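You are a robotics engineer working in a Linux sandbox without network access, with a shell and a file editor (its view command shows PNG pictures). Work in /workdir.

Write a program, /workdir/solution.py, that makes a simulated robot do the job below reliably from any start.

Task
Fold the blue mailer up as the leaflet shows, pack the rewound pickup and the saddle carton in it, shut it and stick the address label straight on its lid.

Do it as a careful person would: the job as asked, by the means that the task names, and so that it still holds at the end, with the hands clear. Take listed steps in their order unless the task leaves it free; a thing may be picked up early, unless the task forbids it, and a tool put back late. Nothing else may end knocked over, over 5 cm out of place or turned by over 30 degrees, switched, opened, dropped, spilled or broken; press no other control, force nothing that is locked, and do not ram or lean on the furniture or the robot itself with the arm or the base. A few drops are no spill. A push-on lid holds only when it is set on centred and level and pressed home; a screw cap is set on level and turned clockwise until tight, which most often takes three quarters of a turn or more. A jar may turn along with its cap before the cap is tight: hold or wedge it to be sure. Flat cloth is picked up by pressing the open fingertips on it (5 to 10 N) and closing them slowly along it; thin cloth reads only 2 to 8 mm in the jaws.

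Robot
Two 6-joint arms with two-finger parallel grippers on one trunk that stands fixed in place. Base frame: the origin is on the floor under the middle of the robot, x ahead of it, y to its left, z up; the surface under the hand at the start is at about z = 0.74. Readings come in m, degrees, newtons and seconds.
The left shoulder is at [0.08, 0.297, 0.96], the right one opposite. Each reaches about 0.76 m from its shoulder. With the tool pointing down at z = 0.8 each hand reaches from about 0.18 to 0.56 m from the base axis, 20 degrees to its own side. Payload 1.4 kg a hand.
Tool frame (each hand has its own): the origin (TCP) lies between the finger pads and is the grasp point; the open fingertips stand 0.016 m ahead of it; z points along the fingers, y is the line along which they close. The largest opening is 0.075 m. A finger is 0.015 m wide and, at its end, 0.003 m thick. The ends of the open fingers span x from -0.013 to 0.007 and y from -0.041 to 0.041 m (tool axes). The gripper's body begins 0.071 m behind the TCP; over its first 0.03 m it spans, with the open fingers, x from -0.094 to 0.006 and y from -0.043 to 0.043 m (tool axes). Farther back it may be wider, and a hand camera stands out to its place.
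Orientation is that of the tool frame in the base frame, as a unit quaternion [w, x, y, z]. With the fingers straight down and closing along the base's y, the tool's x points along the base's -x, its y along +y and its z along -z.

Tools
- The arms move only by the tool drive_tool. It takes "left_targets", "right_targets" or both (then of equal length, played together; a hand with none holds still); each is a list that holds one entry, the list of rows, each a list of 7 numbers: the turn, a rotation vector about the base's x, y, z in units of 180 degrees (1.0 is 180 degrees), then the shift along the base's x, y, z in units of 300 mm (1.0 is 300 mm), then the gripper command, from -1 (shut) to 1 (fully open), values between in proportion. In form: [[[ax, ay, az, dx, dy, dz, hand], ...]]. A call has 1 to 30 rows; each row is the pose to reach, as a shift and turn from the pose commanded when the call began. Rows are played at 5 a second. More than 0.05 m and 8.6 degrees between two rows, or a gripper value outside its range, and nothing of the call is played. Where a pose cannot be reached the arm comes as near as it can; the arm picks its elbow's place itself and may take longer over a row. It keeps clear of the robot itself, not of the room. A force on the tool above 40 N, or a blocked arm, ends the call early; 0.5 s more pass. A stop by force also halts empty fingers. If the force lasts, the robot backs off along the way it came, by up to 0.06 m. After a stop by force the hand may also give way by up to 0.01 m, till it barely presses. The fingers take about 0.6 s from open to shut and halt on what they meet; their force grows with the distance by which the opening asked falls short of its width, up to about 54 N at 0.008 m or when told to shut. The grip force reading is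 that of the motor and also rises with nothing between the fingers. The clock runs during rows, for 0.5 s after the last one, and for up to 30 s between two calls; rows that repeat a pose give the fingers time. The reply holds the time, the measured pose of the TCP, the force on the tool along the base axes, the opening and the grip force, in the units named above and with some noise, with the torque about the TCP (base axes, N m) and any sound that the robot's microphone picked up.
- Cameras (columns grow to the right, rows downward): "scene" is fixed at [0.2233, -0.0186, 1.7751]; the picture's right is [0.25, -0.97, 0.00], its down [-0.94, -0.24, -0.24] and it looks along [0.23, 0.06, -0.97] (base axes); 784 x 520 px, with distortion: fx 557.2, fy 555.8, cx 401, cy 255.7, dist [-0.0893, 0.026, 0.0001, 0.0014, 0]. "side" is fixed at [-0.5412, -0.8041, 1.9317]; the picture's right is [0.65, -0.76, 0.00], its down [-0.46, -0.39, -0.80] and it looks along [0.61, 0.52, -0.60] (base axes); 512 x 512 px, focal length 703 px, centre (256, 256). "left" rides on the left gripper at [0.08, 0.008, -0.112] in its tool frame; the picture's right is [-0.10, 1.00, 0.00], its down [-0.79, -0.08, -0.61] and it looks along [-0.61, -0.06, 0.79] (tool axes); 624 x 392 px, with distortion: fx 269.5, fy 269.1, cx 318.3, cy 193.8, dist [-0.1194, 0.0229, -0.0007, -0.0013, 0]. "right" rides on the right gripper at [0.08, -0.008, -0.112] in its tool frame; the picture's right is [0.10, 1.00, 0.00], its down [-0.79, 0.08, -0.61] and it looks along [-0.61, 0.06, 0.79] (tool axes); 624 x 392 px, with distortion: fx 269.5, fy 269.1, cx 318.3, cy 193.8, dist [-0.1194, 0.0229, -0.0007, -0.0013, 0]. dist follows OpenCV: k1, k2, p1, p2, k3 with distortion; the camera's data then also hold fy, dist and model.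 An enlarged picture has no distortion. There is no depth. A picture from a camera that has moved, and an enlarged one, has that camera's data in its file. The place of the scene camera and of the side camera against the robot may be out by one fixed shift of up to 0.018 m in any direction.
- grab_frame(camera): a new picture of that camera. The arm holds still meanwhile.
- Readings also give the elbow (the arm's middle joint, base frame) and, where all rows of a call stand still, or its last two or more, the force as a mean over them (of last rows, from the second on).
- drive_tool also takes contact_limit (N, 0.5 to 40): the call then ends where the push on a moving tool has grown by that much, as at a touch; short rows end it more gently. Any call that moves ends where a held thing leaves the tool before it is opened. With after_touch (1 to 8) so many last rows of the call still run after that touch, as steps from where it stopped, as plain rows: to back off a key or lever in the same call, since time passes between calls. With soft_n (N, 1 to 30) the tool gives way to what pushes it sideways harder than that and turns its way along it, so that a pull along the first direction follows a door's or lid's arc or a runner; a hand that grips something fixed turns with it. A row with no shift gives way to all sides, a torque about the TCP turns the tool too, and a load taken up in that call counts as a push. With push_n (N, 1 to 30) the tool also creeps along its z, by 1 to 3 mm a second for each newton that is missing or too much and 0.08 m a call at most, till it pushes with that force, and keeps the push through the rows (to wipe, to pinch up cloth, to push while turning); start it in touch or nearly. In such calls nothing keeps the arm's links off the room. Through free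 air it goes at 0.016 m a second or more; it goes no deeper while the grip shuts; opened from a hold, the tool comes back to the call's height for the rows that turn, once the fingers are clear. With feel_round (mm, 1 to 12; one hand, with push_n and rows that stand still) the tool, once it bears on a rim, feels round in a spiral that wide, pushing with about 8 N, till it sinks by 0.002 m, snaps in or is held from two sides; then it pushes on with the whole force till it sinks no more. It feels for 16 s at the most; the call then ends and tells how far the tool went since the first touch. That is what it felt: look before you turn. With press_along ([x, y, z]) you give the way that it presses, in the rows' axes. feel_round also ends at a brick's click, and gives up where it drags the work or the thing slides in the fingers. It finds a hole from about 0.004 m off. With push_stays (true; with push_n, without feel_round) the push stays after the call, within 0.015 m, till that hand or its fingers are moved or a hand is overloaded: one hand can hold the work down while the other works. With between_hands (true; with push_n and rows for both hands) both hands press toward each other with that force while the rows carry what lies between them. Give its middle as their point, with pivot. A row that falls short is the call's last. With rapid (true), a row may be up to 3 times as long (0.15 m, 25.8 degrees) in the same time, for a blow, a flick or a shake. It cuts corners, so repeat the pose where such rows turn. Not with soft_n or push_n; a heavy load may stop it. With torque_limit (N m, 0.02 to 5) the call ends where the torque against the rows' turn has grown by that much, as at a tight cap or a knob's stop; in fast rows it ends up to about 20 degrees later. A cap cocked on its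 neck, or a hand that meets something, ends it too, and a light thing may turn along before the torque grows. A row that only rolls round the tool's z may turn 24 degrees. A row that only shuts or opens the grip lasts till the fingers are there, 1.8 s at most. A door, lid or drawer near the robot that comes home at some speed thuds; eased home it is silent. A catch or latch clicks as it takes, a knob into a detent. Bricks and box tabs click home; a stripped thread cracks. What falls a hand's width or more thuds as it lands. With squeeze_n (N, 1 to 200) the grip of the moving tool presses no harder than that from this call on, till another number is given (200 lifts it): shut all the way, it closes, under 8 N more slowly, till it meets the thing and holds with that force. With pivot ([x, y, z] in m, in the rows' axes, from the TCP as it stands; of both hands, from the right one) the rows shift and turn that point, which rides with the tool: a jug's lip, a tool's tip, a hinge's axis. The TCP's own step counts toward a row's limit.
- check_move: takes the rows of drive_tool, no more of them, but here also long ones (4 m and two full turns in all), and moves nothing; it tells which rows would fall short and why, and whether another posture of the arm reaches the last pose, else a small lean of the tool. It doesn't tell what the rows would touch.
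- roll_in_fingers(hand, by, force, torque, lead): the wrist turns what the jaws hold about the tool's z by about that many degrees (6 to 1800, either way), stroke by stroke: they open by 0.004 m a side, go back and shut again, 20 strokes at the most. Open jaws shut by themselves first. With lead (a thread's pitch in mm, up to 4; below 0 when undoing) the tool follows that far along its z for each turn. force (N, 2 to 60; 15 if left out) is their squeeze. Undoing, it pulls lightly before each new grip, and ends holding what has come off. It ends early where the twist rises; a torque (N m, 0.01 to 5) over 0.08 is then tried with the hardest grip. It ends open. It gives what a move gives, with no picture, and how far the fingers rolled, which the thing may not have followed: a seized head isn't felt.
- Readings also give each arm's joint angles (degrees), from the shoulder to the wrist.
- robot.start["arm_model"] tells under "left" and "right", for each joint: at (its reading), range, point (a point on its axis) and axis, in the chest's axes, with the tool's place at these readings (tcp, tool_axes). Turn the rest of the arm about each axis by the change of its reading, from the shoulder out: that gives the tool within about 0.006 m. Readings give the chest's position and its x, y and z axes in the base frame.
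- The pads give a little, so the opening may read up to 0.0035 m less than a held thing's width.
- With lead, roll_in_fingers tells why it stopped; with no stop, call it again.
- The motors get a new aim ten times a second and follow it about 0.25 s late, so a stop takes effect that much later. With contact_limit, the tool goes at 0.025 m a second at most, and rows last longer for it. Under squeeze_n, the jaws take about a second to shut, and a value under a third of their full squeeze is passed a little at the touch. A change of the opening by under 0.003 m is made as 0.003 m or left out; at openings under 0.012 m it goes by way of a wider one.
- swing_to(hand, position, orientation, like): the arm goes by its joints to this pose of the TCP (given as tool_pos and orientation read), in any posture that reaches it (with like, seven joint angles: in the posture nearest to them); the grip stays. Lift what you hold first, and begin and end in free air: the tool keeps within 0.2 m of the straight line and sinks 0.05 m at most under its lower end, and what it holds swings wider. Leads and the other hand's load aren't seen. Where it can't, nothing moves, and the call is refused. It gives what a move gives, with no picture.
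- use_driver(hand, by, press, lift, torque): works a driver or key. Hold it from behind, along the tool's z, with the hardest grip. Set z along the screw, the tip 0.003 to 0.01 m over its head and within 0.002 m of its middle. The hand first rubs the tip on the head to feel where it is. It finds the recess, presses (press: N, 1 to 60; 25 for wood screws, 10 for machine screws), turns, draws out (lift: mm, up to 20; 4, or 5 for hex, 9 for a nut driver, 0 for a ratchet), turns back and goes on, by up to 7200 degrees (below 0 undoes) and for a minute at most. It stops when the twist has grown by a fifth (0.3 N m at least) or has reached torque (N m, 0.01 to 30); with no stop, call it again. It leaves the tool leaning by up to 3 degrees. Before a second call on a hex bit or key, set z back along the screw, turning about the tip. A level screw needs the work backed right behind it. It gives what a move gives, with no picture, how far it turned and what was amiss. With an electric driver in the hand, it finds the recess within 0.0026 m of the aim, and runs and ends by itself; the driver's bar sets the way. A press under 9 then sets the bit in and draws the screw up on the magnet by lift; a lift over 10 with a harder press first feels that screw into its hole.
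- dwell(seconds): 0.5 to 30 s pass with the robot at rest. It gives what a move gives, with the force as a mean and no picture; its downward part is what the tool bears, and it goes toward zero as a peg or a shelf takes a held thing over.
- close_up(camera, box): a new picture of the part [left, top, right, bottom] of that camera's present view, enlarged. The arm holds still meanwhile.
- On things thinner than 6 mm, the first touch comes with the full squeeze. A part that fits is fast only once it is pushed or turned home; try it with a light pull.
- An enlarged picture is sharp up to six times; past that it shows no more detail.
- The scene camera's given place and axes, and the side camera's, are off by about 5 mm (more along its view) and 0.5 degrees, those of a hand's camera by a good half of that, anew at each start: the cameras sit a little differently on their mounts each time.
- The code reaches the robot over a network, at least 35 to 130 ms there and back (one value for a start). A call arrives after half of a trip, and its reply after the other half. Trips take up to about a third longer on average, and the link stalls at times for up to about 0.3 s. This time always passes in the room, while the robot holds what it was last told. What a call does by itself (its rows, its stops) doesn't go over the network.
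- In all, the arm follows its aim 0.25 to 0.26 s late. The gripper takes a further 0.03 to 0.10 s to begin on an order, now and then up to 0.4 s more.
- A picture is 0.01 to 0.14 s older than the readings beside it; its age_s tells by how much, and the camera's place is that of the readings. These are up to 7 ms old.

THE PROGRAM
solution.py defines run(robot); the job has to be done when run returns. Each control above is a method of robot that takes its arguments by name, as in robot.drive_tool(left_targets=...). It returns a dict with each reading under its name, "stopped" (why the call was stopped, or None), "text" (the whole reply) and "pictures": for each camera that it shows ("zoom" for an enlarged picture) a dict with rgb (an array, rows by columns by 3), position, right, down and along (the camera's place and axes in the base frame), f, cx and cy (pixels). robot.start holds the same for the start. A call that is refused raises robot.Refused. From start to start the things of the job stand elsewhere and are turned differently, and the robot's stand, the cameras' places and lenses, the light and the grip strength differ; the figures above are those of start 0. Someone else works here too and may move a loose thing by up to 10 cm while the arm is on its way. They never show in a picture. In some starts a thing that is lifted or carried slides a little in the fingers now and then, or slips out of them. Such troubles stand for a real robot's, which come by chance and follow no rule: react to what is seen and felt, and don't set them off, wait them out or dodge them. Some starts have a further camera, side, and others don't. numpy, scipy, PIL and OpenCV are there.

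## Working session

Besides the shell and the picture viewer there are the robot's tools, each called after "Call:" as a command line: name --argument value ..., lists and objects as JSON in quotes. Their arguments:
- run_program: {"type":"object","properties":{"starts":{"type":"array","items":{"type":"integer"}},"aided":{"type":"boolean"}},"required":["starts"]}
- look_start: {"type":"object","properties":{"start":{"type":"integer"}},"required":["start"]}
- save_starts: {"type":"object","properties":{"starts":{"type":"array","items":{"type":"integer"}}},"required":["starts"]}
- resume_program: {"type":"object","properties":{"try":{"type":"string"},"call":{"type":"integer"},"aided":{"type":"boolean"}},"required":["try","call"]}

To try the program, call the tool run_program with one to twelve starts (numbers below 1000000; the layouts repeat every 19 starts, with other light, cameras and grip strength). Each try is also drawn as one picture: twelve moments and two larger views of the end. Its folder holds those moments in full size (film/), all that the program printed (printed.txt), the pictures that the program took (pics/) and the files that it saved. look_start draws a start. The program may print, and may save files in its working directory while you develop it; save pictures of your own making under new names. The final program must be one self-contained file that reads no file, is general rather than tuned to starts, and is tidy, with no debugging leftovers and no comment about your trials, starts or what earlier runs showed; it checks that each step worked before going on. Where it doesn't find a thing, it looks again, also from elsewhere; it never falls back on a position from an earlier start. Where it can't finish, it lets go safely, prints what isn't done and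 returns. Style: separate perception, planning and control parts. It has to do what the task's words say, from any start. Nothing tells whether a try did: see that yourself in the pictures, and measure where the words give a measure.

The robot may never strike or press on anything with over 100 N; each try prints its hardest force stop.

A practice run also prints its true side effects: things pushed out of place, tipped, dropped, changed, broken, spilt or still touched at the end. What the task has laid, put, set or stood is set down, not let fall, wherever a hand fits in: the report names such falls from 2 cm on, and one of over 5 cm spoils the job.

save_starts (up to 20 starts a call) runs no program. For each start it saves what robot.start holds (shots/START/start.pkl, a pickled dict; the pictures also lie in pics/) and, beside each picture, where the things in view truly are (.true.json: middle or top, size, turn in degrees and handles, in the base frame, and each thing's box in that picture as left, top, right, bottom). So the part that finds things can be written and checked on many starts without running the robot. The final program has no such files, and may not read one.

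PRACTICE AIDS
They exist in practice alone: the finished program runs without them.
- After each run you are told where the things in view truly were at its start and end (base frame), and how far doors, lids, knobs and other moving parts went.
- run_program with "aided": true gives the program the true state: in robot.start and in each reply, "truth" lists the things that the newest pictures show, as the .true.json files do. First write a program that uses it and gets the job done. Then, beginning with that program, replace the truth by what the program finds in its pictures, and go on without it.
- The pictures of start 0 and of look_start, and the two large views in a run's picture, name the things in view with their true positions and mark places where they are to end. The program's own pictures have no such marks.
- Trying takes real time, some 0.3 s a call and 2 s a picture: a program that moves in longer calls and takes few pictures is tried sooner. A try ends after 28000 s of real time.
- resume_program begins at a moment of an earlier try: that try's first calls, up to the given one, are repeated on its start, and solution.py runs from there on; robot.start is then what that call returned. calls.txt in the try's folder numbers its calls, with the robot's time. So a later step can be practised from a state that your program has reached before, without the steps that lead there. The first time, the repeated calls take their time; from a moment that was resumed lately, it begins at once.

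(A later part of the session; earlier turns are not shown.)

```bash
cd /workdir; cat src/55_strokes.py | sed -n 1,330p
```

```text
# ======================================================================================
# Planning: the strokes that fold the card
# ======================================================================================

def all_attitudes():
    """The hand's axes for every lean up to 72 degrees and every roll."""
    leans = [np.eye(3)] + [turn((cos(way), sin(way), 0), 12 * ring) for ring in range(1, 7)
                           for way in np.arange(0, 360, 360 / (8, 12, 18, 24, 36, 36)[ring - 1])]
    return np.array([lean @ turn(Z, roll) @ DOWN for lean in leans for roll in np.arange(0, 360, 22.5)])


ATTITUDES = all_attitudes()
LEANS = np.degrees(np.arccos(-ATTITUDES[:, 2, 2]))
LIFT_OPENING = 44.0
TUCK_FOLD = 120.0
PIN_FORCE, DRAG = 22.0, 1.2
LATCH_FORCES = (10, 15, 20, 25, 30)
LABEL_FREE, LABEL_DROOP, LABEL_HOVER = 71.0, 4.0, 30.0
OUTER, INNER = -1, 1
CAMERA, SIGHT = np.array([80.0, 0, -128]), unit((-0.35, 0, 0.94))
TIP_BALLS = HAND_BALLS[HAND_BALLS[:, 2] > -50]


def tip_poses(mailer, point, *normals):
    """Poses of the shut fingers whose tip rests, at a point, on planes with these normals."""
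    axes = mailer.frame[:3, :3] @ ATTITUDES
    return pose(point + sum((np.abs(normal @ axes) @ (6.5, 3, 0))[:, None] * normal for normal in normals), axes)


def grip_axes(panel, slope, slant, sign):
    """Axes, in the flat blank's frame, of a hand that meets a panel's free edge.

    The fingers close across a plane that rises from the crease at the slope, and slant within that plane."""
    back = turn(Z, slant) @ PANELS[panel].outward
    return turn(PANELS[panel].axis, slope) @ np.c_[np.cross(back, sign * Z), sign * Z, -back]


def grip_pose(mailer, panel, tip, slant, sign):
    """The fingers on both faces of a panel, their tips at a point of the flat blank."""
    return mailer.panel_frames()[panel] @ pose((*tip, CARD / 2), grip_axes(panel, 0, slant, sign))


def push_stop(mailer, panel, point, force=0.0, gap=0.0, face=OUTER, finger=0, opening=0.0, touch=(), attitudes=ATTITUDES,
              flank=8.0, **more):
    """One finger (1 or -1), or both shut (0), on a face of a panel, the tip over a point of the flat blank.

    Where the finger leans past the panel's edge, its flank bears on that edge instead, which is avoided beyond some millimetres."""
    frame, outline, axes = mailer.panel_frames()[panel], PANELS[panel], mailer.frame[:3, :3] @ attitudes
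    centres, radii = np.split(TIP_BALLS[finger * TIP_BALLS[:, 1] >= 0], [3], 1)
    balls = centres @ np.swapaxes(frame[:3, :3].T @ axes, 1, 2)
    beside = np.maximum(((balls[..., :2] + point) @ outline.normals.T - outline.limits).max(-1), 0)
    reach = np.sqrt(np.maximum(radii.T ** 2 - beside ** 2, 0))
    depths = np.where((reach > 0) | (radii.T < 1.6), reach - face * balls[..., 2], -np.inf)
    depth = depths.max(1)
    heights = CARD / 2 + face * (CARD / 2 + gap + depth)
    places = apply(frame, np.c_[np.tile(point, (len(depth), 1)), heights]) - finger * opening / 2 * axes[:, :, 1]
    stop = Stop(pose(places, axes), mailer, opening, -face * force * frame[:3, 2], (panel, *touch), toward=-face * frame[:3, 2], **more)
    stop.cost += 1.7 * (1 + attitudes[:, 2, 2]) + ((depth - depths[:, radii[:, 0] < 2].max(1)) / flank) ** 2
    return stop


def pad_stop(mailer, ear, point, lean, slant, sign, below=0.0, beyond=0.0, press=0.0, lift=0.0, opening=LIFT_OPENING, speed=30):
    """The end of the outer finger's pad at a point of an ear's underside, or below it or farther in."""
    frame = mailer.panel_frames()[ear]
    along = -frame[:3, :3] @ PANELS[ear].outward
    axes = mailer.frame[:3, :3] @ grip_axes(ear, 90 - lean, slant, sign)
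    at = apply(frame, (*point, 0)) + beyond * along - below * Z
    at[2] = max(at[2], mailer.frame[2, 3] + 3 * sin(lean) + 6 * abs(sin(slant)))
    return Stop(pose(at + sign * axes[:, 1] * opening / 2, axes), mailer, opening, press * along + lift * frame[:3, 2],
                ("table", ear), speed=speed, toward=frame[:3, 2])


def pry_stroke(mailer, ear, edge, slant, sign):
    """Press a finger's pad against the cut edge of an ear that lies on the table and draw it up by friction."""
    def stop(angle, **more):
        return pad_stop(mailer.folded({ear: max(angle, mailer.angles[ear])}), ear, edge, 7, slant, sign, **more)

    take = [stop(0, below=-22, beyond=-6, speed=50), stop(0, below=9, beyond=-6, lift=-3.5),
            stop(0, below=9, beyond=5, press=7, lift=-3.5), stop(0, below=9, beyond=5, press=7, lift=-3)]
    there = [stop(42 * part, beyond=5, press=7, lift=1.5 + part, speed=10 + 15 * part) for part in (0.1, 0.3, 0.5, 0.75, 1)]
    leave = stop(42, beyond=-10, speed=60)
    leave.mailer = mailer.sprung_back({ear: 30})
    return take, there, [leave]


def scoop_stroke(mailer, ear, edge, tip, slope, slant, sign):
    """Bring a finger under the edge of an ear that stands a little off the table, slide in and grip it."""
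    def stop(angle, lean, slanted, point=edge, **more):
        return pad_stop(mailer.folded({ear: max(angle, mailer.angles[ear])}), ear, point, lean, slanted * slant, sign, **more)

    stops = [stop(0, 12, 0.3, below=-20, beyond=-9, speed=50), stop(0, 12, 0.3, below=9, beyond=-9, lift=-1.5),
             stop(0, 12, 0.3, below=9, beyond=2, press=4.5, lift=-1.5)]
    stops += [stop(part * slope, 12 + (78 - slope) * (part - 0.25) / 0.75, part, below=4, beyond=4 * part + 2, press=5 - 3 * part, lift=1)
              for part in (0.4, 0.55, 0.7, 0.85, 1)]
    stops.append(stop(slope, 90 - slope, 1, tip, opening=16))
    stops[-1].ignore, state = (ear,), stops[-1].mailer
    return stops + [Stop(grip_pose(state, ear, tip, slant, sign), state, 0, touch=("table", ear), ignore=(ear,), speed=25)]


def hold_down(mailer, wall, angle, opening):
    """The force with which a hand that turns a wall has to keep the base on the table."""
    return -Z * (0 if opening else 0.7 + mailer.torque(wall, angle) / 80)


def ear_grip(mailer, wall, side, tip, slant, sign):
    """Makes the stops of a hand that holds a wall's ear; the ear may be bent to any angle that leaves it room."""
    s, w, ear = SIDE[side], 1 if wall == "back" else -1, f"{side} {wall} ear"

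    def stop(angle, opening=0.0, back=0.0, bends=np.arange(0, 61, 7.5), speed=45):
        bends = np.array([bend for bend in bends if 43.5 * sin(bend - 4) * -cos(angle) < 3.5 * sin(angle)] or [0])
        poses = [grip_pose(mailer.folded({wall: angle, ear: bend}), ear, (s * tip[0], w * tip[1]), s * w * slant, sign)
                 @ pose(-back * Z) for bend in bends]
        return Stop(poses, mailer.folded({wall: angle}), opening, hold_down(mailer, wall, angle, opening),
                    ("table", wall, f"{side} wing"), (ear,), bends ** 2 / 2500, speed)
    return stop


def turn_and_leave(stop, mailer, wall, ear, first, top):
    """Turn a gripped wall to an angle; then back to where it will rest, and let go."""
    rested = mailer.sprung_back({wall: top}, held=True).folded({ear: min(mailer.angles[ear], 8)})
    rest, bend = rested.angles[wall], mailer.angles[ear] / 2
    there = [stop(angle) for angle in np.linspace(first, top, 2 + int((top - first) / 13))[1:-1]] + [stop(top, bends=[-6 if top < 120 else 0])]
    back = [stop(angle, speed=60) for angle in np.linspace(top, rest, 5)[1:]]
    for part, share in zip(back, (0.75, 0.5, 0.25, 0)):
        part.force = share * there[-1].force - (1 - share) * 0.7 * Z
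    leave = [stop(rest, 26, away, np.maximum(bend + np.array([-15, -7, 0, 7]), 0), 60) for away in (0, 22, 45)]
    leave[-1].mailer = rested
    return there, back + leave


def raise_stroke(mailer, wall, side, top, tip, slope, slant, sign):
    """Scoop up an ear and turn its wall up by it: the stops to take hold, to turn, and to leave."""
    s, w, ear = SIDE[side], 1 if wall == "back" else -1, f"{side} {wall} ear"
    take = scoop_stroke(mailer, ear, (s * 127.5, w * 76), (s * tip[0], w * tip[1]), slope, s * w * slant, sign)
    mailer = mailer.sprung_back({ear: slope})
    return take, *turn_and_leave(ear_grip(mailer, wall, side, tip, slant, sign), mailer, wall, ear, mailer.angles[wall], top)


def regrip_stroke(mailer, wall, side, top, tip, ahead, slant, sign):
    """Grip the ear of a half-raised wall, the hand some degrees ahead of the wall, and turn the wall on."""
    ear, stop = f"{side} {wall} ear", ear_grip(mailer, wall, side, tip, slant, sign)
    first, bends = mailer.angles[wall] + ahead, np.maximum(mailer.angles[ear] + np.array([-15, -7, 0, 7]), 0)
    take = [stop(first, opening, away, bends) for opening, away in ((48, 45), (48, 22), (48, 0), (0, 0))]
    for part in take[:-1]:
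        part.mailer = mailer
        part.poses[:, :3, 3] += stop(mailer.angles[wall], bends=bends[:1]).pose[:3, 3] - take[-1].pose[:3, 3]
    return take, *turn_and_leave(stop, mailer, wall, ear, first, top)


def edge_hold_stroke(mailer, panel, angles, tip, depth, slant, sign, press):
    """Grip a raised panel, which brings some creases to these angles, just to have a hold on the mailer."""
    def stop(opening, away, state, press=0.0):
        axes = grip_pose(held, panel, tip, slant, sign)[:3, :3]
        return Stop(pose(grip_pose(state, panel, tip, slant, sign)[:3, 3], axes) @ pose(-away * Z), state, opening,
                    -Z * press, ("table", "tuck", *(name for name in PANELS if PANELS[name].parent == panel)), (panel,))

    held = mailer.folded(angles)
    opened = [stop(44, part * depth, mailer) for part in (0, 0.5, 1)]
    return opened[::-1] + [stop(0, 0, held)], [stop(0, 0, held, press)], [stop(0, 0, held)] + opened


def tipped(mailer, tilt=None):
    """The mailer rocked back until it lies on its lid, with its base and front wall in the air; or part of the way."""
    back = mailer.angles["back"] - (0 if mailer.angles["base"] > 10 else 3)
    return mailer.folded({"back": back, "base": back if tilt is None else tilt})


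def tip_stroke(mailer, along):
    """Press the half-raised lid down to the table, where it stays."""
    def press(share, gap=0.0):
        return push_stop(tipped(mailer, share * tipped(mailer).angles["base"]), "lid", (along, 135), gap=gap, face=INNER, speed=45,
                         touch=("table", "back"))
    return [press(0, 14), press(0)], [press(share) for share in (0.3, 0.6, 0.9)], [press(1, 25)]


def lay_stroke(mailer, along, first, top, slant, sign):
    """Grip the front wall of the tipped mailer, the fingers at some slope, and lay the base down with that wall upright."""
    def stop(tilt, slope, opening=0.0, away=0.0, state=None):
        held = mailer.folded({"base": tilt, "front": slope - tilt})
        grip = grip_pose(held, "front", (along, -91), slant, sign)
        grip[:3, 3] = grip_pose(state or held, "front", (along, -91), slant, sign)[:3, 3]
        return Stop(grip @ pose(-away * Z), state or held, opening, -Z * (0 if opening else 0.5 + (slope - tilt) / 40),
                    ("table", "front", *EARS["front"]), () if opening else ("front",), speed=60)

    mailer = tipped(mailer)
    tilt, rested = mailer.angles["base"], mailer.sprung_back({"front": top}).folded({"base": 0, "back": mailer.angles["back"] + 3})
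    take = [stop(tilt, first, opening, away, mailer) for opening, away in ((56, 42), (56, 20), (56, 0), (0, 0))]
    there = [stop(tilt * (1 - share), first + share * (top - first)) for share in (0.25, 0.5, 0.75, 1)]
    return take, there, [stop(0, 76), stop(0, 76, 50, 0, rested), stop(0, 76, 50, 30, rested)]


def front_stroke(mailer, along):
    """Push the half-raised front wall right over."""
    def push(angle, load=1.0, gap=0.0, reach=46):
        return push_stop(mailer.folded({"front": angle}), "front", (along, -HALF_DEPTH - reach), load * mailer.torque("front", angle) / reach,
                         gap, touch=EARS["front"], speed=45)

    now, rest = mailer.angles["front"], mailer.sprung_back({"front": FULL_FOLD}, held=True).angles["front"]
    there = [push(angle) for angle in (60, 76, 92, 108, 124, 137, 147) if angle > now + 4]
    return [push(now, 0, 12), push(now, 0)], there, [push(130, 0.6), push(112, 0.3), push(95, 0), push(rest, 0, 10)]


def ear_stroke(mailer, wall, side):
    """Push the ear of a raised wall right round while the other hand holds that wall."""
    ear, point = f"{side} {wall} ear", (SIDE[side] * 114, 76 if wall == "back" else -76)

    def push(angle, load=0.0, gap=0.0):
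        return push_stop(mailer.folded({ear: angle}), ear, point, load * mailer.torque(ear, angle) / 34, gap, touch=("table", "base"), flank=2.0, speed=55)

    now = mailer.angles[ear]
    there = [push(angle, load) for angle, load in ((22, 2), (48, 1.5), (74, 1), (98, 1), (120, 1), (138, 1), (152, 1)) if angle > now + 5]
    return [push(now, 0, 13)], [push(now, 0, 2)] + there, [push(130, 0.5), push(105, 0.1), push(88, 0, 3), push(88, 0, 14)]


def side_creases(side):
    return [f"{side} {part}" for part in ("outer", "top", "inner")]


def side_parts(side):
    return [*side_creases(side), f"{side} front ear", f"{side} back ear"]


def flap_stop(mailer, side, sign, part, reach, wall, hem, lean, opening=0.0, inward=0.0, up=0.0, gap=0.0, speed=35):
    """The inner finger on a side flap's inner wall, or the outer finger on its outer wall; the fingers close across the creases."""
    s, (outer, top, inner), panel = SIDE[side], side_creases(side), f"{side} {part}"
    ears = [f"{side} {wall} ear" for wall in EARS]
    angles = {outer: wall, top: min(hem, 90), inner: hem - 90} | dict.fromkeys(ears, wall)
    state = mailer.folded({name: max(angle, mailer.angles[name]) for name, angle in angles.items()})
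    attitudes = np.array([grip_axes(outer, 90 - lean, s * slant, sign) for slant in range(-40, 11, 10)])
    stop = push_stop(state, panel, (PANELS[panel].hinge[0] + s * reach, 0), 0, gap, OUTER, sign if panel == inner else -sign, opening,
                     ("table", outer, top, inner), attitudes, speed=speed, ignore=(outer, top, inner, *ears) if panel == outer else ())
    stop.force = mailer.direction(-s * inward, 0, up)
    return stop


def stand_stroke(mailer, side, sign):
    """Get a finger under a side flap while the mailer is tilted, lift it until its outer wall stands, and bend its top crease."""
    stop = functools.partial(flap_stop, mailer, side, sign, "inner")
    take = [stop(75, 18, 0, 56, gap=25), stop(40, 18, 0, 58, gap=9)]
    there = [stop(40, wall, hem, 60, 0, inward, up) for wall, hem, inward, up in (
        (24, 12, 0.5, 1), (42, 10, 1, 1), (62, 10, 1, 0.5), (80, 10, 1.5, 0), (92, 25, 4, -1), (92, 50, 3, -2), (92, 72, 1.5, -2.5), (92, 90, 0, -2.5))]
    back = [stop(40, wall, hem, 60, gap=gap, speed=60) for wall, hem, gap in ((86, 66, 0), (70, 52, 0), (50, 42, 12))]
    return take, there, back


def tilting(hold, side):
    """The stop of a hand that holds the mailer as at another, but with one side of it lifted off the table."""
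    edge = hold.mailer.frame @ pose((-SIDE[side] * HALF_WIDTH, 0, 0))
    return Stop(edge @ pose(5 * Z, turn(Y, -SIDE[side] * 8)) @ inverse(edge) @ hold.pose, hold.mailer, 0, 0.5 * Z, speed=30)


def roll_stroke(mailer, side, sign):
    """Back a side flap's outer wall with one finger, curl the flap over the ears with the other, and pinch it home."""
    outer, top, inner = side_creases(side)
    stop = functools.partial(flap_stop, mailer.folded({wall: max(mailer.angles[wall], 86) for wall in EARS}), side, sign)
    if mailer.angles[top] + mailer.angles[inner] < 75:
        take = [stop("inner", 24, 0, 0, 60, 20, gap=14), stop("inner", 24, 0, 0, 60, 20)]
        lift = [stop("inner", 24, 68, 55, 60, 30, 1, -0.5), stop("inner", 24, 84, 68, 56, 38, 1.5, -1)]
    else:
        take = [stop("outer", 44, 0, 0, 60, 54, gap=14), stop("outer", 44, 0, 0, 60, 54)]
        lift = [stop("outer", 44, 72, 0, 60, 46, 2.5)]
    curl = [stop("outer", *row) for row in ((38, 90, 80, 48, 40, 2, -2), (38, 90, 92, 32, 44, 2, -3), (36, 90, 104, 16, 48, 2, -3),
                                            (33, 90, 122, 0, 44, 0, -3), (28, 90, 145, 0, 31, -1, -2), (27, 90, 165, 0, 20, 0, 0),
                                            (27, 90, 180, 0, 10, 0, 1))]
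    curl[-1].peak = -LATCH_FORCES[2] * Z
    leave = [stop("outer", 25, 90, 180, 0, 40, gap=15) for _ in range(2)]
    leave[1].poses = pose(62 * Z) @ leave[1].poses
    leave[1].mailer = leave[1].mailer.folded({outer: 54, top: 50, inner: 58})
    return take, lift + curl, leave


def lid_hold_stroke(mailer, side, slant, sign, first, last):
    """Grip the lid across a flat wing, the fingers slanting so that their heel stays clear of the tuck, and turn the back wall by it."""
    def hold(back, gripped):
        angles = {"back": gripped, "lid": max(mailer.angles["lid"], 0)}
        return edge_hold_stroke(mailer.folded({"back": back}), "lid", angles, (SIDE[side] * 59, 155), 70, slant, sign, 5)

    gripped = min(first + 15, last)
    return hold(first, gripped)[0], hold(gripped, gripped)[1] + hold(last, last)[1], hold(last, last)[2]


def tuck_stroke(mailer, along):
    """Push the tuck over while the other hand holds the lid."""
    def push(angle, load=1.0, gap=0.0, reach=40):
        return push_stop(mailer.folded({"tuck": angle}), "tuck", (along, LID_END + reach), load * mailer.torque("tuck", angle) / reach,
                         gap, touch=("lid",), flank=3.0, speed=55)

    now, rest = mailer.angles["tuck"], mailer.sprung_back({"tuck": TUCK_FOLD}, held=True).angles["tuck"]
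    there = [push(angle) for angle in np.linspace(12, TUCK_FOLD, 8) if angle > now + 4]
    return [push(now, 0, 13)], [push(now, 0, 2)] + there, [push(98, 0.6), push(80, 0.3), push(rest, 0), push(rest, 0, 14)]


def wing_stroke(mailer, side):
    """Push a wing of the upright lid right round; while its crease is new and stiff, low down so that the lid gives little."""
    wing = f"{side} wing"

    def push(angle, load=0.0, gap=0.0, lid=0.0):
        state = mailer.folded({wing: angle, "lid": mailer.angles["lid"] + lid})
        x, y = (np.interp(angle + 4 * now, (45, 95), ends) for ends in ((105, 109), (141, 155)))
        return push_stop(state, wing, (SIDE[side] * x, y), load * mailer.torque(wing, angle) / (x - 72), gap, touch=("lid",), flank=2.0, speed=55)

    now = mailer.angles[wing]
    course = ((22, 1, 5), (45, 1, 8), (70, 1, 5), (95, 1, 0), (118, 1, -3), (138, 1, -4), (155, 1, -5))
    there = [push(angle, load, 0, lid) for angle, load, lid in course if angle > now + 5]
    return [push(now, 0, 13)], [push(now, 0, 2)] + there, [push(132, 0.5), push(108, 0.1), push(88, 0, 3), push(88, 0, 14)]


def shut_stroke(mailer, leaning, slant, sign):
    """Wedge lid and tuck between the fingers, lower them until the tuck is behind the front wall, and press the lid home.

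    The tuck is bent no further than it must be, since its spring is what keeps the lid shut."""
    def stop(lid, lean, depth, opening, press=0.0, down=0.0, gap=0.0):
        frame = mailer.folded({"lid": lid}).panel_frames()["lid"]
        behind, across = apply(frame, (0, LID_END - depth, -gap)), mailer.direction(0, -cos(leaning * lean), -sin(leaning * lean))
        _, along, inside = apply(inverse(frame), behind + opening * across) - (0, LID_END, CARD)
        tuck = np.clip(np.degrees(np.arctan2(inside, along)), min(mailer.angles["tuck"], 90), 180) if inside > 0 else 90
        back = turn(across, slant) @ np.cross(across, mailer.direction(1, 0))
        axes = np.c_[np.cross(back, sign * across), sign * across, -back]
        return Stop(pose(behind + across * opening / 2 + 6 * abs(sin(slant)) * back, axes), mailer.folded({"lid": lid, "tuck": tuck}),
                    opening, press * frame[:3, 2] - down * Z, ("lid", "tuck", "front"), speed=32, toward=frame[:3, 2])

    now = mailer.angles["lid"]
    take = [stop(now, now / 2, *row) for row in ((-44, 48, 0, 0, 11), (-16, 48, 0, 0, 11), (4, 47, 0, 2, 10), (14, 42, 0, 3, 5), (25, 37, 0, 3.5))]
    lower = [stop(*row) for row in ((14, 6, 27, 36, 2, 3), (28, 14, 30, 35, 3, 2), (42, 22, 32, 35, 3, 1), (56, 29, 34, 34, 3), (68, 34, 35, 34, 3), (76, 36, 35, 35, 3))
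             if row[0] > now + 5]
    home = [stop(*row) for row in ((76, 22, 34, 42, 3), (78, 8, 31, 52, 3), (84, 0, 28, 60, 3), (96, 0, 26, 60, 8))]
    return take, lower + home, [stop(90, 0, 26, 60), stop(90, 0, 26, 60, gap=25)]


def spots_near(x, y, xs, ys):
```

```bash
cd /workdir; cat src/57_places.py src/60_control.py
```

```text
# ======================================================================================
# Planning: which way to do a step, and where the mailer has to lie for it
# ======================================================================================

FAR_ENOUGH = 330.0


class Way:
    """One way to do a step: the hand, what speaks against it, and how its strokes follow from the mailer.

    The strokes are three lists of stops: to take up the card, to bend it, and to leave it. Meanwhile the other hand presses
    the card down at one of the spots, or takes one of the holds. A way that lifts an ear needs it a little off the table;
    for one that tilts the mailer, the other hand does so while the card is taken up."""

    def __init__(self, hand, cost, maker, *details, spots=(), holds=(), lifts=None, tilts=False, pushes=False):
        self.hand, self.cost, self.maker, self.details = hand, cost, maker, details
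        self.spots, self.holds, self.lifts, self.tilts, self.pushes = spots, holds, lifts, tilts, pushes

    def strokes(self, mailer):
        return self.maker(mailer, *self.details)


def best_way(arms, room, mailer, ways, others=None, helped=False):
    """The cheapest way that works, alone or with the other hand's help: (cost, way, its strokes with their poses chosen)."""
    rated = []
    for way in sorted(ways, key=lambda way: way.cost):
        if way.cost < min([np.inf] + [entry[0] for entry in rated]) + 3 * helped:
            strokes = way.strokes(mailer)
            rated.append((way.cost + plan_stroke(arms[way.hand], room, sum(strokes, []), others), way, strokes))
    best = (np.inf, None, None)
    for cost, way, strokes in sorted(rated, key=lambda entry: entry[0])[:6]:
        if cost < best[0] - 1.5 * helped:
            cost += best_help(arms, room, way, sum(strokes, []))[0] if helped else 0
            best = (cost, way, strokes) if cost < best[0] else best
    return best


def best_first_way(arms, room, mailer, steps):
    """The best way to do the first of some steps that are done in one place, after the cost of the hardest of them."""
    cost, way, strokes = best_way(arms, room, mailer, steps[0](mailer), helped=True)
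    if way and steps[1:]:
        cost = max(cost, best_first_way(arms, room, sum(strokes, [])[-1].mailer, steps[1:])[0])
    return cost, way


def swept(arm, stops):
    """The arm's spheres at some stops, also where it aims at those with a firm push."""
    postures = [(arm.solve(stop.pose)[0], stop) for stop in stops]
    postures += [(arm.aim(q, stop.force), stop) for q, stop in postures if np.linalg.norm(stop.force) > FIRM]
    return arm.balls(np.array([q for q, _ in postures]), np.array([stop.opening for _, stop in postures]))


def grips(stops):
    """Whether these stops end with the fingers shut on the card."""
    return stops[-1].opening == 0 < stops[0].opening


def in_place(stops):
    """Those of a way's stops that the other hand helps with: of a way that slides the mailer, just taking hold."""
    if np.allclose(stops[0].mailer.frame, stops[-1].mailer.frame):
        return stops
    return stops[:1 + [stop.opening for stop in stops].index(0)]


def best_help(arms, room, way, stops):
    """What the other hand does best during a way's stops, a pinning stop or a way to hold, and what that adds to their cost."""
    stops = in_place(stops)
    arm, other, mailer = arms[way.hand], arms[OTHER[way.hand]], stops[0].mailer
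    free, path, states = plan_stroke(arm, room, stops), swept(arm, stops), [stop.mailer for stop in stops[2::2]]
    best = (np.inf if way.spots or way.holds else 0, None)

    def weigh(help_, cost, held):
        return (cost + plan_stroke(arm, room, stops, swept(other, [held])) - free if cost < best[0] and free < np.inf else np.inf), help_

    for aside in (0, 15, 28, 40) if way.spots else ():
        pin = pin_stop(mailer, way.spots, SIDE[other.name] * aside)
        if best[0] > aside / 20:
            best = min(best, weigh(pin, plan_pin(other, room, pin, states, None if aside else path) + aside ** 2 / 1200, pin), key=lambda entry: entry[0])
    for hold in way.holds:
        if best[0] > hold.cost:
            take, there, back = hold.strokes(mailer)
            best = min(best, weigh(hold, hold.cost + plan_stroke(other, room, take + there + back), (take + there)[-1]), key=lambda entry: entry[0])
    return best


HAND_OUTLINE = np.array([(x, y, -104) for x in (-81, -7) for y in (-30, 30)] + [(87, 0, -138), (-44, 0, -140), (-44, 0, -181)])
CARD_MARKS = [(name, point) for name, point, _, _ in outline_marks(14)]


def card_points(mailer):
    """Points along the edges of all panels, in the mailer's own frame."""
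    frames = mailer.moved(np.eye(4)).panel_frames()
    return np.array([apply(frames[name], point) for name, point in CARD_MARKS])


def clear_places(room, mailer):
    """Poses on the table to which the mailer can slide without touching anything, its own first."""
    places = np.array([flat_pose(x, y, yaw, TABLE) for x in range(260, 441, 20) for y in range(-180, 181, 20)
                       for yaw in range(-130, -49, 10)])
    needed = np.array([(x, y, 0, 1) for x in (-135, 135) for y in (-100, 100)]).T
    corners = places @ needed
    places = places[(corners[:, 0].min(1) > room.near_edge - 25) & (corners[:, 1].max(1) < room.left_edge - 10)]
    points = card_points(mailer)
    blocks = [*room.blocks.values(), PLATFORM]

    def gap(frames):
        moved = (points @ np.swapaxes(frames[:, :3, :3], 1, 2) + frames[:, None, :3, 3]).reshape(-1, 3).astype(np.float32)
        return np.array([block.distances(moved).reshape(len(frames), -1).min(1) for block in blocks]).T

    now = gap(mailer.frame[None])
    for share in (1, 0.75, 0.5, 0.25):
        if len(places):
            least = 14 if share == 1 else np.minimum(now, 10) - 1
            places = places[(gap(np.array([blend(mailer.frame, place, share) for place in places])) > least).all(1)]
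    return np.concatenate([mailer.frame[None], places])


def joint_costs(arm, stops, places):
    """For each place of the mailer, a first guess at a stroke's cost from the joints' limits and the platform."""
    costs, shifts = np.zeros(len(places)), places @ inverse(stops[0].mailer.frame)
    stops = [stop for stop in stops if not stop.apart]
    for stop in stops[:1] + stops[:0:-3]:
        left = np.flatnonzero(np.isfinite(costs))
        poses = shifts[left, None] @ stop.poses[np.argsort(stop.cost)[:60]]
        outline = (poses[..., None, :3, 3] + HAND_OUTLINE @ np.swapaxes(poses[..., :3, :3], -1, -2)).reshape(-1, 3)
        clear = PLATFORM.distances(outline).reshape(*poses.shape[:2], len(HAND_OUTLINE)).min(-1) > 26
        slack = np.where(clear, arm.solve(poses)[1], 0).max(1)
        costs[left] = np.maximum(costs[left], np.where(slack < 5, np.inf, np.maximum(20 - slack, 0) ** 2 / 100))
    return costs


def find_place(arms, room, mailer, needs):
    """Where to slide the mailer so that each need is met by one of its (way, stops): (cost, pose, ways)."""
    places = clear_places(room, mailer)
    apart = np.linalg.norm(places[:, None, :2, 3] - places[:, :2, 3], axis=-1) + 150 * np.linalg.norm(places[:, None, :2, 0] - places[:, :2, 0], axis=-1)
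    travel = apart[0] / 200 + 0.5 * (apart[0] > 0)
    guesses = [np.array([way.cost + joint_costs(arms[way.hand], stops, places) for way, stops in need]) for need in needs]
    best, found = (np.inf, None, None), 0
    for _ in range(150):
        totals = travel + sum(guess.min(0) for guess in guesses)
        k = totals.argmin()
        if totals[k] >= best[0] or found > 5:
            break
        cost, ways = travel[k], []
        for need, guess in zip(needs, guesses):
            i = guess[:, k].argmin()
            way, stops = need[i]
            ways.append(way)
            stops = [stop.at(places[k]) for stop in stops]
            cost += way.cost + plan_stroke(arms[way.hand], room, stops)
            cost += best_help(arms, room, way, stops)[0] / 2 if cost < best[0] else 0
            if not np.isfinite(cost):
                guess[i] += 0.1 + 0.5 * (apart[k] < 45)
                guess[:, apart[k] < 45] += 0.05
                guess[i, k] = np.inf
                break
        else:
            best, found, travel[k] = min(best, (cost, places[k], ways), key=lambda x: x[0]), found + 1, np.inf
    return best


def carried(way, goal):
    """A way of gripping the card, with the mailer slid to another place before it is let go."""
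    def strokes(mailer):
        take, there, back = way.strokes(mailer)
        return take, there + carry((take + there)[-1], goal), [stop.at(goal) for stop in back]
    return Way(way.hand, way.cost, strokes, spots=way.spots, lifts=way.lifts)


def place_for(arms, room, mailer, steps, together=1):
    """Where the mailer lies best for the first few of some steps, and for as many of the next as may be."""
    needs, state = [], mailer
    for step in steps:
        needs.append([(way, sum(way.strokes(state), [])) for way in step(state)])
        state = needs[-1][0][1][-1].mailer
    found = [find_place(arms, room, mailer, needs[:count]) for count in range(1, len(needs) + 1)]
    return min(enumerate(found), key=lambda entry: entry[1][0] - 4.5 * entry[0] + 100 * (entry[0] + 1 < together))[1][1]


def distance_from_work(mailer, frame):
    """How far a thing lies from where the blank is now, and from where it and the hands will be."""
    at = frame[:3, 3]
    return min(2.2 * mailer.distances(at[None])[0] + 100, *(np.linalg.norm((at - middle)[:2]) for middle in (mailer.point(0, 0), (350, 0, 0))))


def parking_places(arm, room, mailer, name):
    """Free places on the table for a thing within an arm's reach, as (pose, cost), the farthest from the work first."""
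    length, width, _ = SIZES[name]
    outline = list(itertools.product(np.linspace(-length / 2, length / 2, 5), np.linspace(-width / 2 - 12, width / 2 + 12, 4), [8]))
    places, others = [], [mailer] + [block for other, block in room.blocks.items() if other != name]
    for x, y, yaw in itertools.product(range(220, 601, 20), room.left_edge - np.arange(40, 170, 15), (0, 45, 90, 135)):
        frame = flat_pose(x, y, yaw, TABLE)
        points = apply(frame, outline)
        on_table = points[:, 1].max() < room.left_edge - 8 and points[:, 0].min() > room.near_edge + 15
        in_reach = arm.solve(natural_pose(arm, frame[:3, 3], 12))[1] > 9
        if on_table and in_reach and all(thing.distances(points).min() > 18 for thing in others):
            places.append((frame, max(FAR_ENOUGH - distance_from_work(mailer, frame), 0) / 12 + abs(x - 480) / 150))
    return sorted(places, key=lambda place: place[1])
# ======================================================================================
# Control
# ======================================================================================

HARDEST_PUSH = 8.5


class Rig:
    """Drives the arms along true fingertip poses and takes calibrated pictures."""

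    def __init__(self, robot):
        self.robot = robot
        self.reply = start = robot.start
        self.arms = {hand: Arm(hand, start["arm_model"][hand], start["chest position"]) for hand in HANDS}
        self.calibration = Calibration(self.arms)
        self.lenses = {name: View(picture) for name, picture in start["pictures"].items()}
        self.mounts = {hand: inverse(self.read_tip(hand)) @ self.lenses[hand].given for hand in HANDS}
        self.command = {hand: self.read_tip(hand) for hand in HANDS}
        self.grip = dict.fromkeys(HANDS, FULL_OPENING)
        self.unsure = set()
        self.clicks = 0

    def read_tip(self, hand):
        w, x, y, z = self.reply[f"{hand}_orientation"]
        axes = Rotation.from_quat([x, y, z, w]).as_matrix()
        return pose(1000 * np.array(self.reply[f"{hand}_tool_pos"]) + self.arms[hand].shift, axes) @ TIP_IN_TOOL

    def calibrate(self, blank):
        blank = self.calibration.solve(blank)
        self.command = {hand: pose(arm.shift) @ self.command[hand] for hand, arm in self.arms.items()}
        return blank

    def tip(self, hand):
        """Where the fingertips truly are."""
        arm = self.arms[hand]
        return arm.forward(arm.true_joints(arm.solve(self.read_tip(hand))[0]))

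    def opening(self, hand):
        return 1000 * self.reply[f"{hand}_opening"]

    def balls(self, hand):
        return self.arms[hand].balls(self.arms[hand].solve(self.tip(hand))[0][None], self.opening(hand))

    def claims(self, hand):
        """The spheres that the other arm has to keep clear of: where this one is, and where it is told to be."""
        arm = self.arms[hand]
        return np.concatenate([self.balls(hand), arm.balls(arm.solve(self.command[hand])[0][None], self.opening(hand))])

    def commanded(self, hand, stop):
        """The pose to command so that the fingertips truly come to a stop's pose and press with its force."""
        arm = self.arms[hand]
        q, slack = arm.solve(stop.pose)
        if slack < -12:
            raise Trouble(f"a pose is out of the {hand} arm's reach")
        return arm.forward(arm.aim(q, stop.force))

    def follow(self, hand, stops, hold=1, **options):
        """Move a hand through some stops and keep it at the last for some rows; gives False if the robot cut the move short."""
        poses = np.array([self.command[hand]] + [self.commanded(hand, stop) for stop in stops])
        grips = np.array([self.grip[hand]] + [stop.opening for stop in stops])
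        steps = np.array([stop.speed for stop in stops]) / 5
        durations = [np.linalg.norm(np.diff(poses[:, :3, 3], axis=0), axis=1) / np.minimum(steps, 42),
                     np.linalg.norm(turn_between(poses[:-1], poses[1:]), axis=1) / np.minimum(steps * 0.6, 7.5),
                     np.abs(np.diff(grips)) / (2 * steps)]
        clock = np.r_[0, np.cumsum(1e-6 + np.max(durations, 0))]
        times = np.r_[np.linspace(0, clock[-1], int(np.ceil(clock[-1])) + 1)[1:], [clock[-1]] * hold]
        places = np.interp(times, clock, np.arange(len(clock)))
        legs = np.minimum(places.astype(int), len(stops) - 1)
        rows = [(blend(*poses[leg:leg + 2], place - leg), grip) for leg, place, grip in zip(legs, places, np.interp(times, clock, grips))]
        nudges = 0
        while rows:
            played, why = self.send(hand, rows[:30], **options)
            rows = rows[played:]
            if "out of reach" in why and nudges < 6:
                nudges, away = nudges + 1, self.arms[hand].mirror * Y if "other arm" in why else X
                rows = [(pose((3 + nudges) * max(1 - i / 10, 0) * away) @ tip, grip) for i, (tip, grip) in enumerate(rows)]
            elif why and "left the tool" not in why:
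                return False
            if why:
                rows = self.lead_in(hand, *rows[0]) + rows[1:]
        return True

    def push(self, hand, stops, holding=None):
        """Follow stops that press on the card; where the fingers lag, press harder until they get there. Gives the last lag.

        If the other hand holds the card at a stop, it takes up the push, the stops go along as far as it gives,
        and the fingers are also kept from straying sideways."""
        def given(stop):
            return self.tip(other) @ inverse(held) @ stop.pose if holding else stop.pose

        arm, other, more, aside = self.arms[hand], OTHER[hand], 0.0, np.zeros(3)
        held = self.tip(other)
        for stop in stops:
            way, q = unit(stop.force if stop.toward is None else stop.toward), arm.solve(stop.pose)[0]
            give, planned = (arm.forward(q + arm.lead(q, way)) - stop.pose)[:3, 3] @ way, stop.force @ way
            for _ in range(4):
                more, aside = np.clip(more, -planned, HARDEST_PUSH - planned), np.clip(aside - aside @ way * way, -8, 8)
                if holding:
                    self.follow(other, [Stop(holding.pose, stop.mailer, 0, holding.force - stop.force * (1, 1, 0), speed=150)], hold=0)
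                self.follow(hand, [Stop(pose(aside) @ given(stop), stop.mailer, stop.opening, stop.force + more * way, speed=stop.speed)], hold=0)
                error = (given(stop) - self.tip(hand))[:3, 3]
                lag, hardest = error @ way, planned + more > HARDEST_PUSH - 0.1
                astray = (error - lag * way) * bool(holding)
                more, aside = more + 0.9 * lag / give, aside + 0.7 * astray
                if (lag < 3 or hardest) and (planned or np.linalg.norm(astray) < 2.5):
                    break
        return lag

    def lead_in(self, hand, tip, grip):
        """Rows from the present command to another that is near."""
        return [(blend(self.command[hand], tip, share), grip) for share in (0.25, 0.5, 0.75, 1)]

    def send(self, hand, rows, **options):
        """Play (pose, opening) rows; gives how many were played and, if not all, why."""
        before = self.command[hand]
        start, tools = before @ inverse(TIP_IN_TOOL), np.array([tip for tip, _ in rows]) @ inverse(TIP_IN_TOOL)
        targets = np.c_[turn_between(start, tools) / 180, (tools - start)[:, :3, 3] / 300, [2 * grip / FULL_OPENING - 1 for _, grip in rows]]
        self.reply = self.robot.drive_tool(**{f"{hand}_targets": [targets.tolist()]}, **options)
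        self.clicks += "click" in self.reply["text"]
        short = re.search(r"out of reach.*?row (\d+)(.*?)(?:short by ([\d.]+) m|$)", self.reply["text"], re.M)
        why = self.reply["stopped"] or (short[0] if short else "")
        row = re.search(r"row (\d+)", why)
        last = min(int(row[1]), len(rows)) - 1 if row else len(rows) - 1
        self.command[hand], self.grip[hand] = rows[last]
        if self.reply["stopped"]:
            self.take_readings(renew=OTHER[hand] if "left the tool" in why else None)
        elif short:
            before = rows[last - 1][0] if last else before
            step = np.linalg.norm((self.command[hand] - before)[:3, 3]) + 1e-6
            self.command[hand] = blend(self.command[hand], before, min(1000 * float(short[3] or 0) / step, 1))
            self.unsure.add(hand)
        return last + (not why), why

    def take_readings(self, renew):
        """After a stop both arms are told to stay where they are; one of them may have its push renewed."""
        pushing, self.command = self.command, {hand: self.read_tip(hand) for hand in HANDS}
        self.unsure = set(HANDS)
        if renew and np.linalg.norm((pushing[renew] - self.command[renew])[:3, 3]) > 8:
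            self.send(renew, self.lead_in(renew, pushing[renew], self.grip[renew]))

    def settle(self, hand):
        """After a stop or a row that fell short it is not known just where a hand is told to be; in free air, tell it anew."""
        if hand in self.unsure:
            tip = self.read_tip(hand)
            with contextlib.suppress(self.robot.Refused):
                self.reply = self.robot.swing_to(hand=hand, position=self.reply[f"{hand}_tool_pos"], like=self.reply[f"{hand}_joint angles"],
                                                 orientation=self.reply[f"{hand}_orientation"])
            self.command[hand] = tip
            self.unsure.remove(hand)

    def wait(self, seconds):
        self.reply = self.robot.dwell(seconds=seconds)

    def look(self, camera, around=None, radius=None):
        """A picture, enlarged to a ball round a point if one is given. An arm that is nearly straight takes a while to stop swinging."""
        if camera in HANDS and self.arms[camera].solve(self.read_tip(camera))[0][2] < np.radians(45):
            self.wait(3)
        if around is None:
            self.reply = self.reply | self.robot.grab_frame(camera=camera)
            return self.placed(View(self.reply["pictures"][camera]), camera)
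        lens = self.lenses[camera]
        frame = self.camera_frame(camera)
        half = radius * lens.focal[0] / np.linalg.norm(around - frame[:3, 3]) * lens.size / lens.size[1]
        half = np.clip(half, lens.size / 12, lens.size / 2 - 1)
        middle = np.clip(lens.project(around, frame), half, lens.size - half)
        self.reply = self.reply | self.robot.close_up(camera=camera, box=[int(v) for v in (*middle - half, *middle + half)])
        return self.placed(View(self.reply["pictures"]["zoom"]), camera)

    def camera_frame(self, camera):
        mount = small_motion(self.calibration.mounts.get(camera, np.zeros(6)))
        return (self.tip(camera) @ self.mounts[camera] if camera in HANDS else self.lenses[camera].given) @ mount

    def placed(self, view, camera):
        if camera in HANDS:
            arm = self.arms[camera]
            view.hand, view.mount = camera, self.mounts[camera]
            view.motor = arm.solve(self.read_tip(camera))[0]
            view.sag = arm.sag(view.motor)
        view.frame = self.camera_frame(camera)
        view.arms = np.concatenate([np.c_[self.balls(hand)[0], BALL_RADII] for hand in HANDS])
        return view
```

```bash
cd /workdir; grep -n "=====" runs/112_start59/log.txt; awk '/===== fold_ears/{f=1} f' runs/112_start59/log.txt | cut -c1-230 | head -120
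```

```text
1:===== get_ready
6:===== clear_table
18:===== raise_walls
105:===== fold_ears
155:===== roll_sides
226:    print('=====',name); getattr(j,name)(); checkpoint(j,j.rig,name); marks.append(f'{name}:{j.rig.robot.n}')
===== fold_ears
cost 1.6
WAY right edge_hold_stroke['tuck',(32,237.4),42,-40,1,8] (368,35,-102) 40@5c-4
[149] seen r d[2,0,0]y0 front=57 back=79 lbe=5 rfe=20
[150] 4/4 r[32,72,188] e[0,3,2] F[-1,2,1] o2.0 M[0,0]y-0t0 
[151] 1/1 r[33,73,186] e[1,4,0] F[-2,2,9] o2.0 M[0,1]y-0t0 
WAY left ear_stroke['back','left'] (367,33,-102) 36@150c6 36@170c2 36@-170c-2 36@-150c-6
[153] seen l d[0,0,-1]y-1 front=58 back=80 rfe=20
[154] 1/1 l[-117,70,24] e[-2,0,1] F[0,-3,1] o0.0 M[0,0]y0t0 
[174] push 1.4N H[-1,-5,0]r[0,0,0]o2.0 l[-53,31,30] e[0,3,2] F[-2,-4,3] o0.0 M[0,-2]y0t0 lbe=150/152
[177] 4/4 l[-100,21,30] e[2,-1,-1] F[1,2,0] o0.0 M[0,-2]y0t0 lbe=88/88
[178] seen l d[-1,-3,0]y1 front=59 back=84 lbe=85 rfe=20
CK 178 178
cost 2.5
WAY right edge_hold_stroke['front',(30,-93),42,22,-1,12] (365,34,-102) 23@-17c3
[181] seen r d[-1,2,0]y0 front=57 back=80 lbe=86 rfe=21
[182] 4/4 r[26,-55,47] e[-4,1,5] F[2,-2,1] o2.4 M[-8,2]y1t0 front=81/83
[183] 1/1 r[27,-56,46] e[-3,1,3] F[0,-2,13] o2.4 M[-8,2]y1t0 
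WAY left ear_stroke['front','left'] (368,35,-101) 36@-170c-28 36@170c-25
[185] seen l d[-6,-1,0]y0 front=81 back=79 lbe=86 rfe=21
[186] 1/1 l[-111,-78,22] e[3,-1,0] F[1,0,0] o0.0 M[-1,1]y0t0 
[202] push 1.4N H[-1,2,0]r[0,0,0]o2.4 l[-52,-34,28] e[-1,-4,-2] F[-1,-3,1] o0.0 M[0,2]y0t0 lfe=155/152
[205] 4/4 l[-99,-23,32] e[2,0,2] F[1,-2,1] o0.0 M[0,2]y0t0 lfe=91/88
[206] seen l d[-2,1,-1]y-0 front=83 back=77 lfe=91 lbe=86 rfe=21
CK 206 206
cost 2.8
WAY left edge_hold_stroke['tuck',(-32,237.4),42,40,1,8] (369,43,-101) 40@175c3
[209] seen l d[-1,8,1]y1 front=63!56 back=74 lfe=91 lbe=86 rfe=20
[210] 4/4 l[-32,68,185] e[0,1,-2] F[-1,3,1] o2.0 M[0,1]y-0t2 front=56/63 back=83/84
[211] 1/1 l[-35,67,179] e[-3,0,-7] F[-1,1,6] o2.0 M[-1,-1]y-0t0 front=56/63
WAY right ear_stroke['back','right'] (378,42,-100) 24@30c-88 36@-30c-114 48@-60c-140 36@-50c-136
[213] seen r d[-1,-1,0]y1 front=59 back=84 lfe=93 lbe=87 rfe=20
[214] 1/1 r[116,75,25] e[2,1,1] F[1,-2,0] o0.0 M[0,0]y-0t0 
[230] push 1.0N H[1,-6,0]r[-1,0,-1]o2.0 r[53,28,27] e[2,3,3] F[2,-1,1] o0.0 M[-1,-1]y-0t0 rbe=142/152
[233] 4/4 r[102,20,26] e[0,-1,-3] F[-2,1,-2] o0.0 M[0,-1]y-0t0 rbe=83/88
[234] seen r d[0,1,0]y-1 front=57 back=83 lfe=93 lbe=87 rfe=21 rbe=85
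CK 234 234
cost 2.3
WAY left edge_hold_stroke['front',(-30,-93),42,-22,1,12] (377,43,-100) 23@-163c177
[238] seen l d[0,-1,0]y0 front=57 back=80 lfe=91 lbe=87 rfe=20 rbe=85
[239] 4/4 l[-24,-44,50] e[6,12,7] F[0,0,2] o2.4 M[5,16]y-1t1 front=79/83
[240] 1/1 l[-26,-49,46] e[4,8,4] F[0,-1,13] o2.4 M[3,14]y-1t0 
WAY right ear_stroke['front','right'] (377,43,-100) 24@-0c-132 36@-10c-130
[242] seen r d[1,13,0]y-1 front=79 back=82!76 lfe=92 lbe=91 rfe=20 rbe=86
[243] 1/1 r[120,-66,24] e[1,-1,0] F[0,-1,0] o0.0 M[1,0]y-0t0 back=76/82
[259] push 1.6N H[0,2,0]r[0,0,0]o2.4 r[53,-35,29] e[2,-5,0] F[1,0,0] o0.0 M[1,0]y-0t0 rfe=155/152 back=76/82
[262] 4/4 r[102,-24,30] e[1,0,-2] F[0,-2,0] o0.0 M[1,0]y-0t0 rfe=91/88 back=76/82
[263] seen r d[2,2,0]y-0 front=79 back=76 lfe=92 lbe=91 rfe=90 rbe=82
CK 263 263
CK fold_ears 263
===== roll_sides
cost 1.9
WAY right edge_hold_stroke['front',(30,-93),42,22,-1,12] (391,37,-101) 22@5c-1
[267] seen r d[-1,3,1]y-1 front=60 back=75
[268] 4/4 r[24,-47,51] e[-6,3,8] F[2,-2,2] o2.0 M[-9,3]y-0t0 front=89/92
[269] 1/1 r[25,-47,49] e[-5,3,6] F[-1,0,15] o2.0 M[-9,3]y-0t0 
WAY left stand_stroke['left',-1] (394,37,-102) 57@-168c-82 59@-168c-81 61@-168c-81 62@-157c-73
[271] seen l d[-6,2,-3]y0 front=90 back=74
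[273] 2/2 l[-190,-2,15] e[-1,-2,-3] F[-2,1,0] o0.0 M[1,0]y1t6 ro=6/0 lo=0/18
[276] 8/8 l[-35,0,59] e[0,0,0] F[-1,-3,5] o0.0 M[2,1]y-0t0 lo=90/92 lt=65/90 li=34/1
[278] 3/3 l[-132,-1,93] e[2,-1,0] F[0,-1,1] o0.0 M[2,1]y-0t0 lo=51/50 lt=36/42 li=17/1
[279] seen l d[1,3,1]y0 front=90 back=74 lo=48 lt=51!36 li=2!17
CK 279 279
cost inf
l ['left', -1] 13 1.4
WAY left strokes[] (399,40,-101)->(400,160,-100) 22@-178c180 22@-177c-180 22@-176c-179
[283] seen l d[-2,16,3]y2 front=59 back=74 lo=50 lt=51!36 li=2!17
[284] 4/4 l[-27,-44,49] e[3,8,6] F[-1,-3,2] o2.0 M[5,11]y-0t0 front=85/89 lt=36/51 li=17/2
[285] 4/4 l[-143,-72,48] e[4,14,6] F[2,1,4] o2.0 M[9,18]y-1t0 front=84/89 lt=36/51 li=17/2
[286] 4/4 l[-45,-77,73] e[1,-3,-3] F[1,-1,-1] o44.5 M[5,22]y-1t0 front=56/59 lt=36/51 li=17/2
[287] seen l d[2,24,0]y-1 front=56 back=74 lo=51 lt=49!36 li=1!17
CK 287 287
WAY right lid_hold_stroke['right',-74,1,74,88] (423,154,-101) 74@1c-7
[289] seen r d[1,-3,-2]y-0 front=55 back=71 lo=46 lt=48!36 li=1!17
[290] 4/4 r[59,59,106] e[0,4,2] F[-1,3,-1] o2.4 M[-4,5]y-1t0 back=87/88 lt=36/48 li=17/1
[291] 2/2 r[60,59,105] e[1,4,0] F[-1,2,5] o2.4 M[-4,5]y-1t0 lt=36/48 li=17/1
WAY left roll_stroke['left',-1] (420,153,-101) 62@-157c-73 61@-145c-64 49@-122c-66 40@-90c-90
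[293] seen l d[4,6,0]y-0 OFF[-7,-1]y-0 front=55 back=88 lo=46 lt=51!36 li=2!17
[294] 2/2 l[-129,-2,61] e[-1,-2,-4] F[-2,1,-1] o19.4 M[-7,-2]y-0t0 lo=52/46 lt=36/51 li=17/2
[295] 9/9 l[-79,1,36] e[1,1,8] F[-1,-4,9] o20.1 M[-6,-1]y1t0 front=56/86 lo=89/90 lt=38/90 li=116/90
[321] 2/2 l[-79,-2,85] e[0,-2,-4] F[0,1,-1] o40.5 M[-7,-11]y1t0 lo=52/54 lt=36/50 li=74/58
[322] seen l d[-6,-11,0]y1 front=58 back=87 lo=51 lt=48?6!36 li=64?6!74
CK 322 322
cost 4.0
WAY right lid_hold_stroke['right',-74,1,87,88] (416,157,-100) 74@0c-5
[325] seen r d[0,0,1]y-0 front=56 back=79 lo=55 lt=49!36 li=66!74
[326] 4/4 r[59,56,106] e[0,1,2] F[1,0,2] o2.0 M[0,-2]y0t0 back=85/88 lt=36/49 li=74/66
[327] 2/2 r[60,56,105] e[1,1,0] F[0,1,6] o2.0 M[0,-2]y0t0 lt=36/49 li=74/66
WAY left roll_stroke['left',-1] (416,156,-101) 62@-157c-73 55@-142c-67 49@-122c-66 40@-90c-90
[329] seen l d[1,-1,-2]y-0 front=53 back=86 lo=50 lt=46!36 li=64!74
[330] 2/2 l[-100,-2,54] e[-1,-2,-4] F[-3,1,-1] o52.4 M[-1,0]y0t0 lt=36/46 li=74/64
[331] 8/8 l[-75,-5,31] e[5,-5,2] F[0,1,0] o21.1 M[0,-1]y0t0 front=57/86 lo=89/90 lt=40/90 li=118/90
[355] 2/2 l[-79,-3,85] e[1,-3,-4] F[1,0,-1] o40.1 M[-3,-12]y0t0 lo=52/54 lt=36/50 li=74/58 lid=6/1
[356] seen l d[-6,-13,1]y-0 front=58 back=84 lo=53 lt=58?7!36 li=52?7!74
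CK 356 356
cost 4.2
WAY right lid_hold_stroke['right',-74,1,84,88] (403,164,-101) 74@-0c2
[359] seen r d[2,0,1]y-0 front=56 back=78 lo=56!52 lt=60!36 li=54!74
[360] 4/4 r[61,58,108] e[2,5,4] F[-1,2,1] o2.4 M[-3,5]y-1t0 back=87/88 lt=36/60 li=74/54
[361] 2/2 r[61,57,107] e[2,4,2] F[0,1,7] o2.4 M[-3,6]y-1t0 lt=36/60 li=74/54
WAY left roll_stroke['left',-1] (403,162,-101) 64@-146c-63 59@-132c-58 49@-122c-66 40@-90c-90
[364] seen l d[2,6,-1]y-1 front=51 back=88 lo=49 lt=58!36 li=53!74
[365] 2/2 l[-100,-2,55] e[0,-2,-2] F[-1,0,-2] o55.1 M[-3,-1]y-0t0 lt=36/58 li=74/53
[366] 8/8 l[-77,-3,31] e[3,-3,2] F[0,-5,7] o21.4 M[-2,-1]y-0t0 front=57/86 lo=89/90 lt=40/90 li=117/90
[390] 2/2 l[-79,-2,85] e[1,-2,-4] F[0,-1,-2] o40.1 M[-4,-10]y1t0 lo=52/54 lt=36/50 li=75/58
[391] seen l d[-5,-11,0]y1 front=57 back=87 lo=51 lt=46?6!36 li=66!75
CK 391 391
cost 4.8
WAY right lid_hold_stroke['right',-74,1,87,88] (398,166,-101) 74@-0c3
[394] seen r d[0,-1,1]y-0 front=56 back=80 lo=54 lt=48!36 li=68!75
[395] 4/4 r[59,53,108] e[0,0,4] F[1,0,2] o2.0 M[-21,-2]y1t0 back=87/88 lt=36/48 li=74/68
[396] 2/2 r[60,53,107] e[1,0,2] F[1,0,5] o2.0 M[-21,-2]y1t0 lt=36/48 li=74/68
WAY left roll_stroke['left',-1] (397,166,-101) 64@-146c-63 59@-132c-58 49@-122c-66 40@-90c-90
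[398] seen l d[-18,-4,-4]y1 front=56 back=86 lo=34 lt=46!40 li=73!78
[399] 2/2 l[-110,2,51] e[-3,2,3] F[2,-1,1] o54.7 M[1,0]y2t0 lo=4/34 li=103/73
[400] 8/8 l[-78,-2,29] e[2,-2,1] F[1,-2,0] o9.2 M[1,0]y2t0 front=56/86 lo=16/90 lt=36/90 li=75/90
[418] 2/2 l[-78,-1,85] e[2,-1,-3] F[1,0,-1] o39.4 M[1,-3]y2t0 lo=11/54 lt=33/50 li=72/58
[419] UNSEEN l d[0,0,0]y0 front=86?12 back=86 lo=54?12!11 lt=50?12!33 li=58?12!72
[420] seen s d[0,-2,5]y3 front=53 back=88 lo=34?7!12 lt=50?9!33 li=58?10!72
CK 420 420
```

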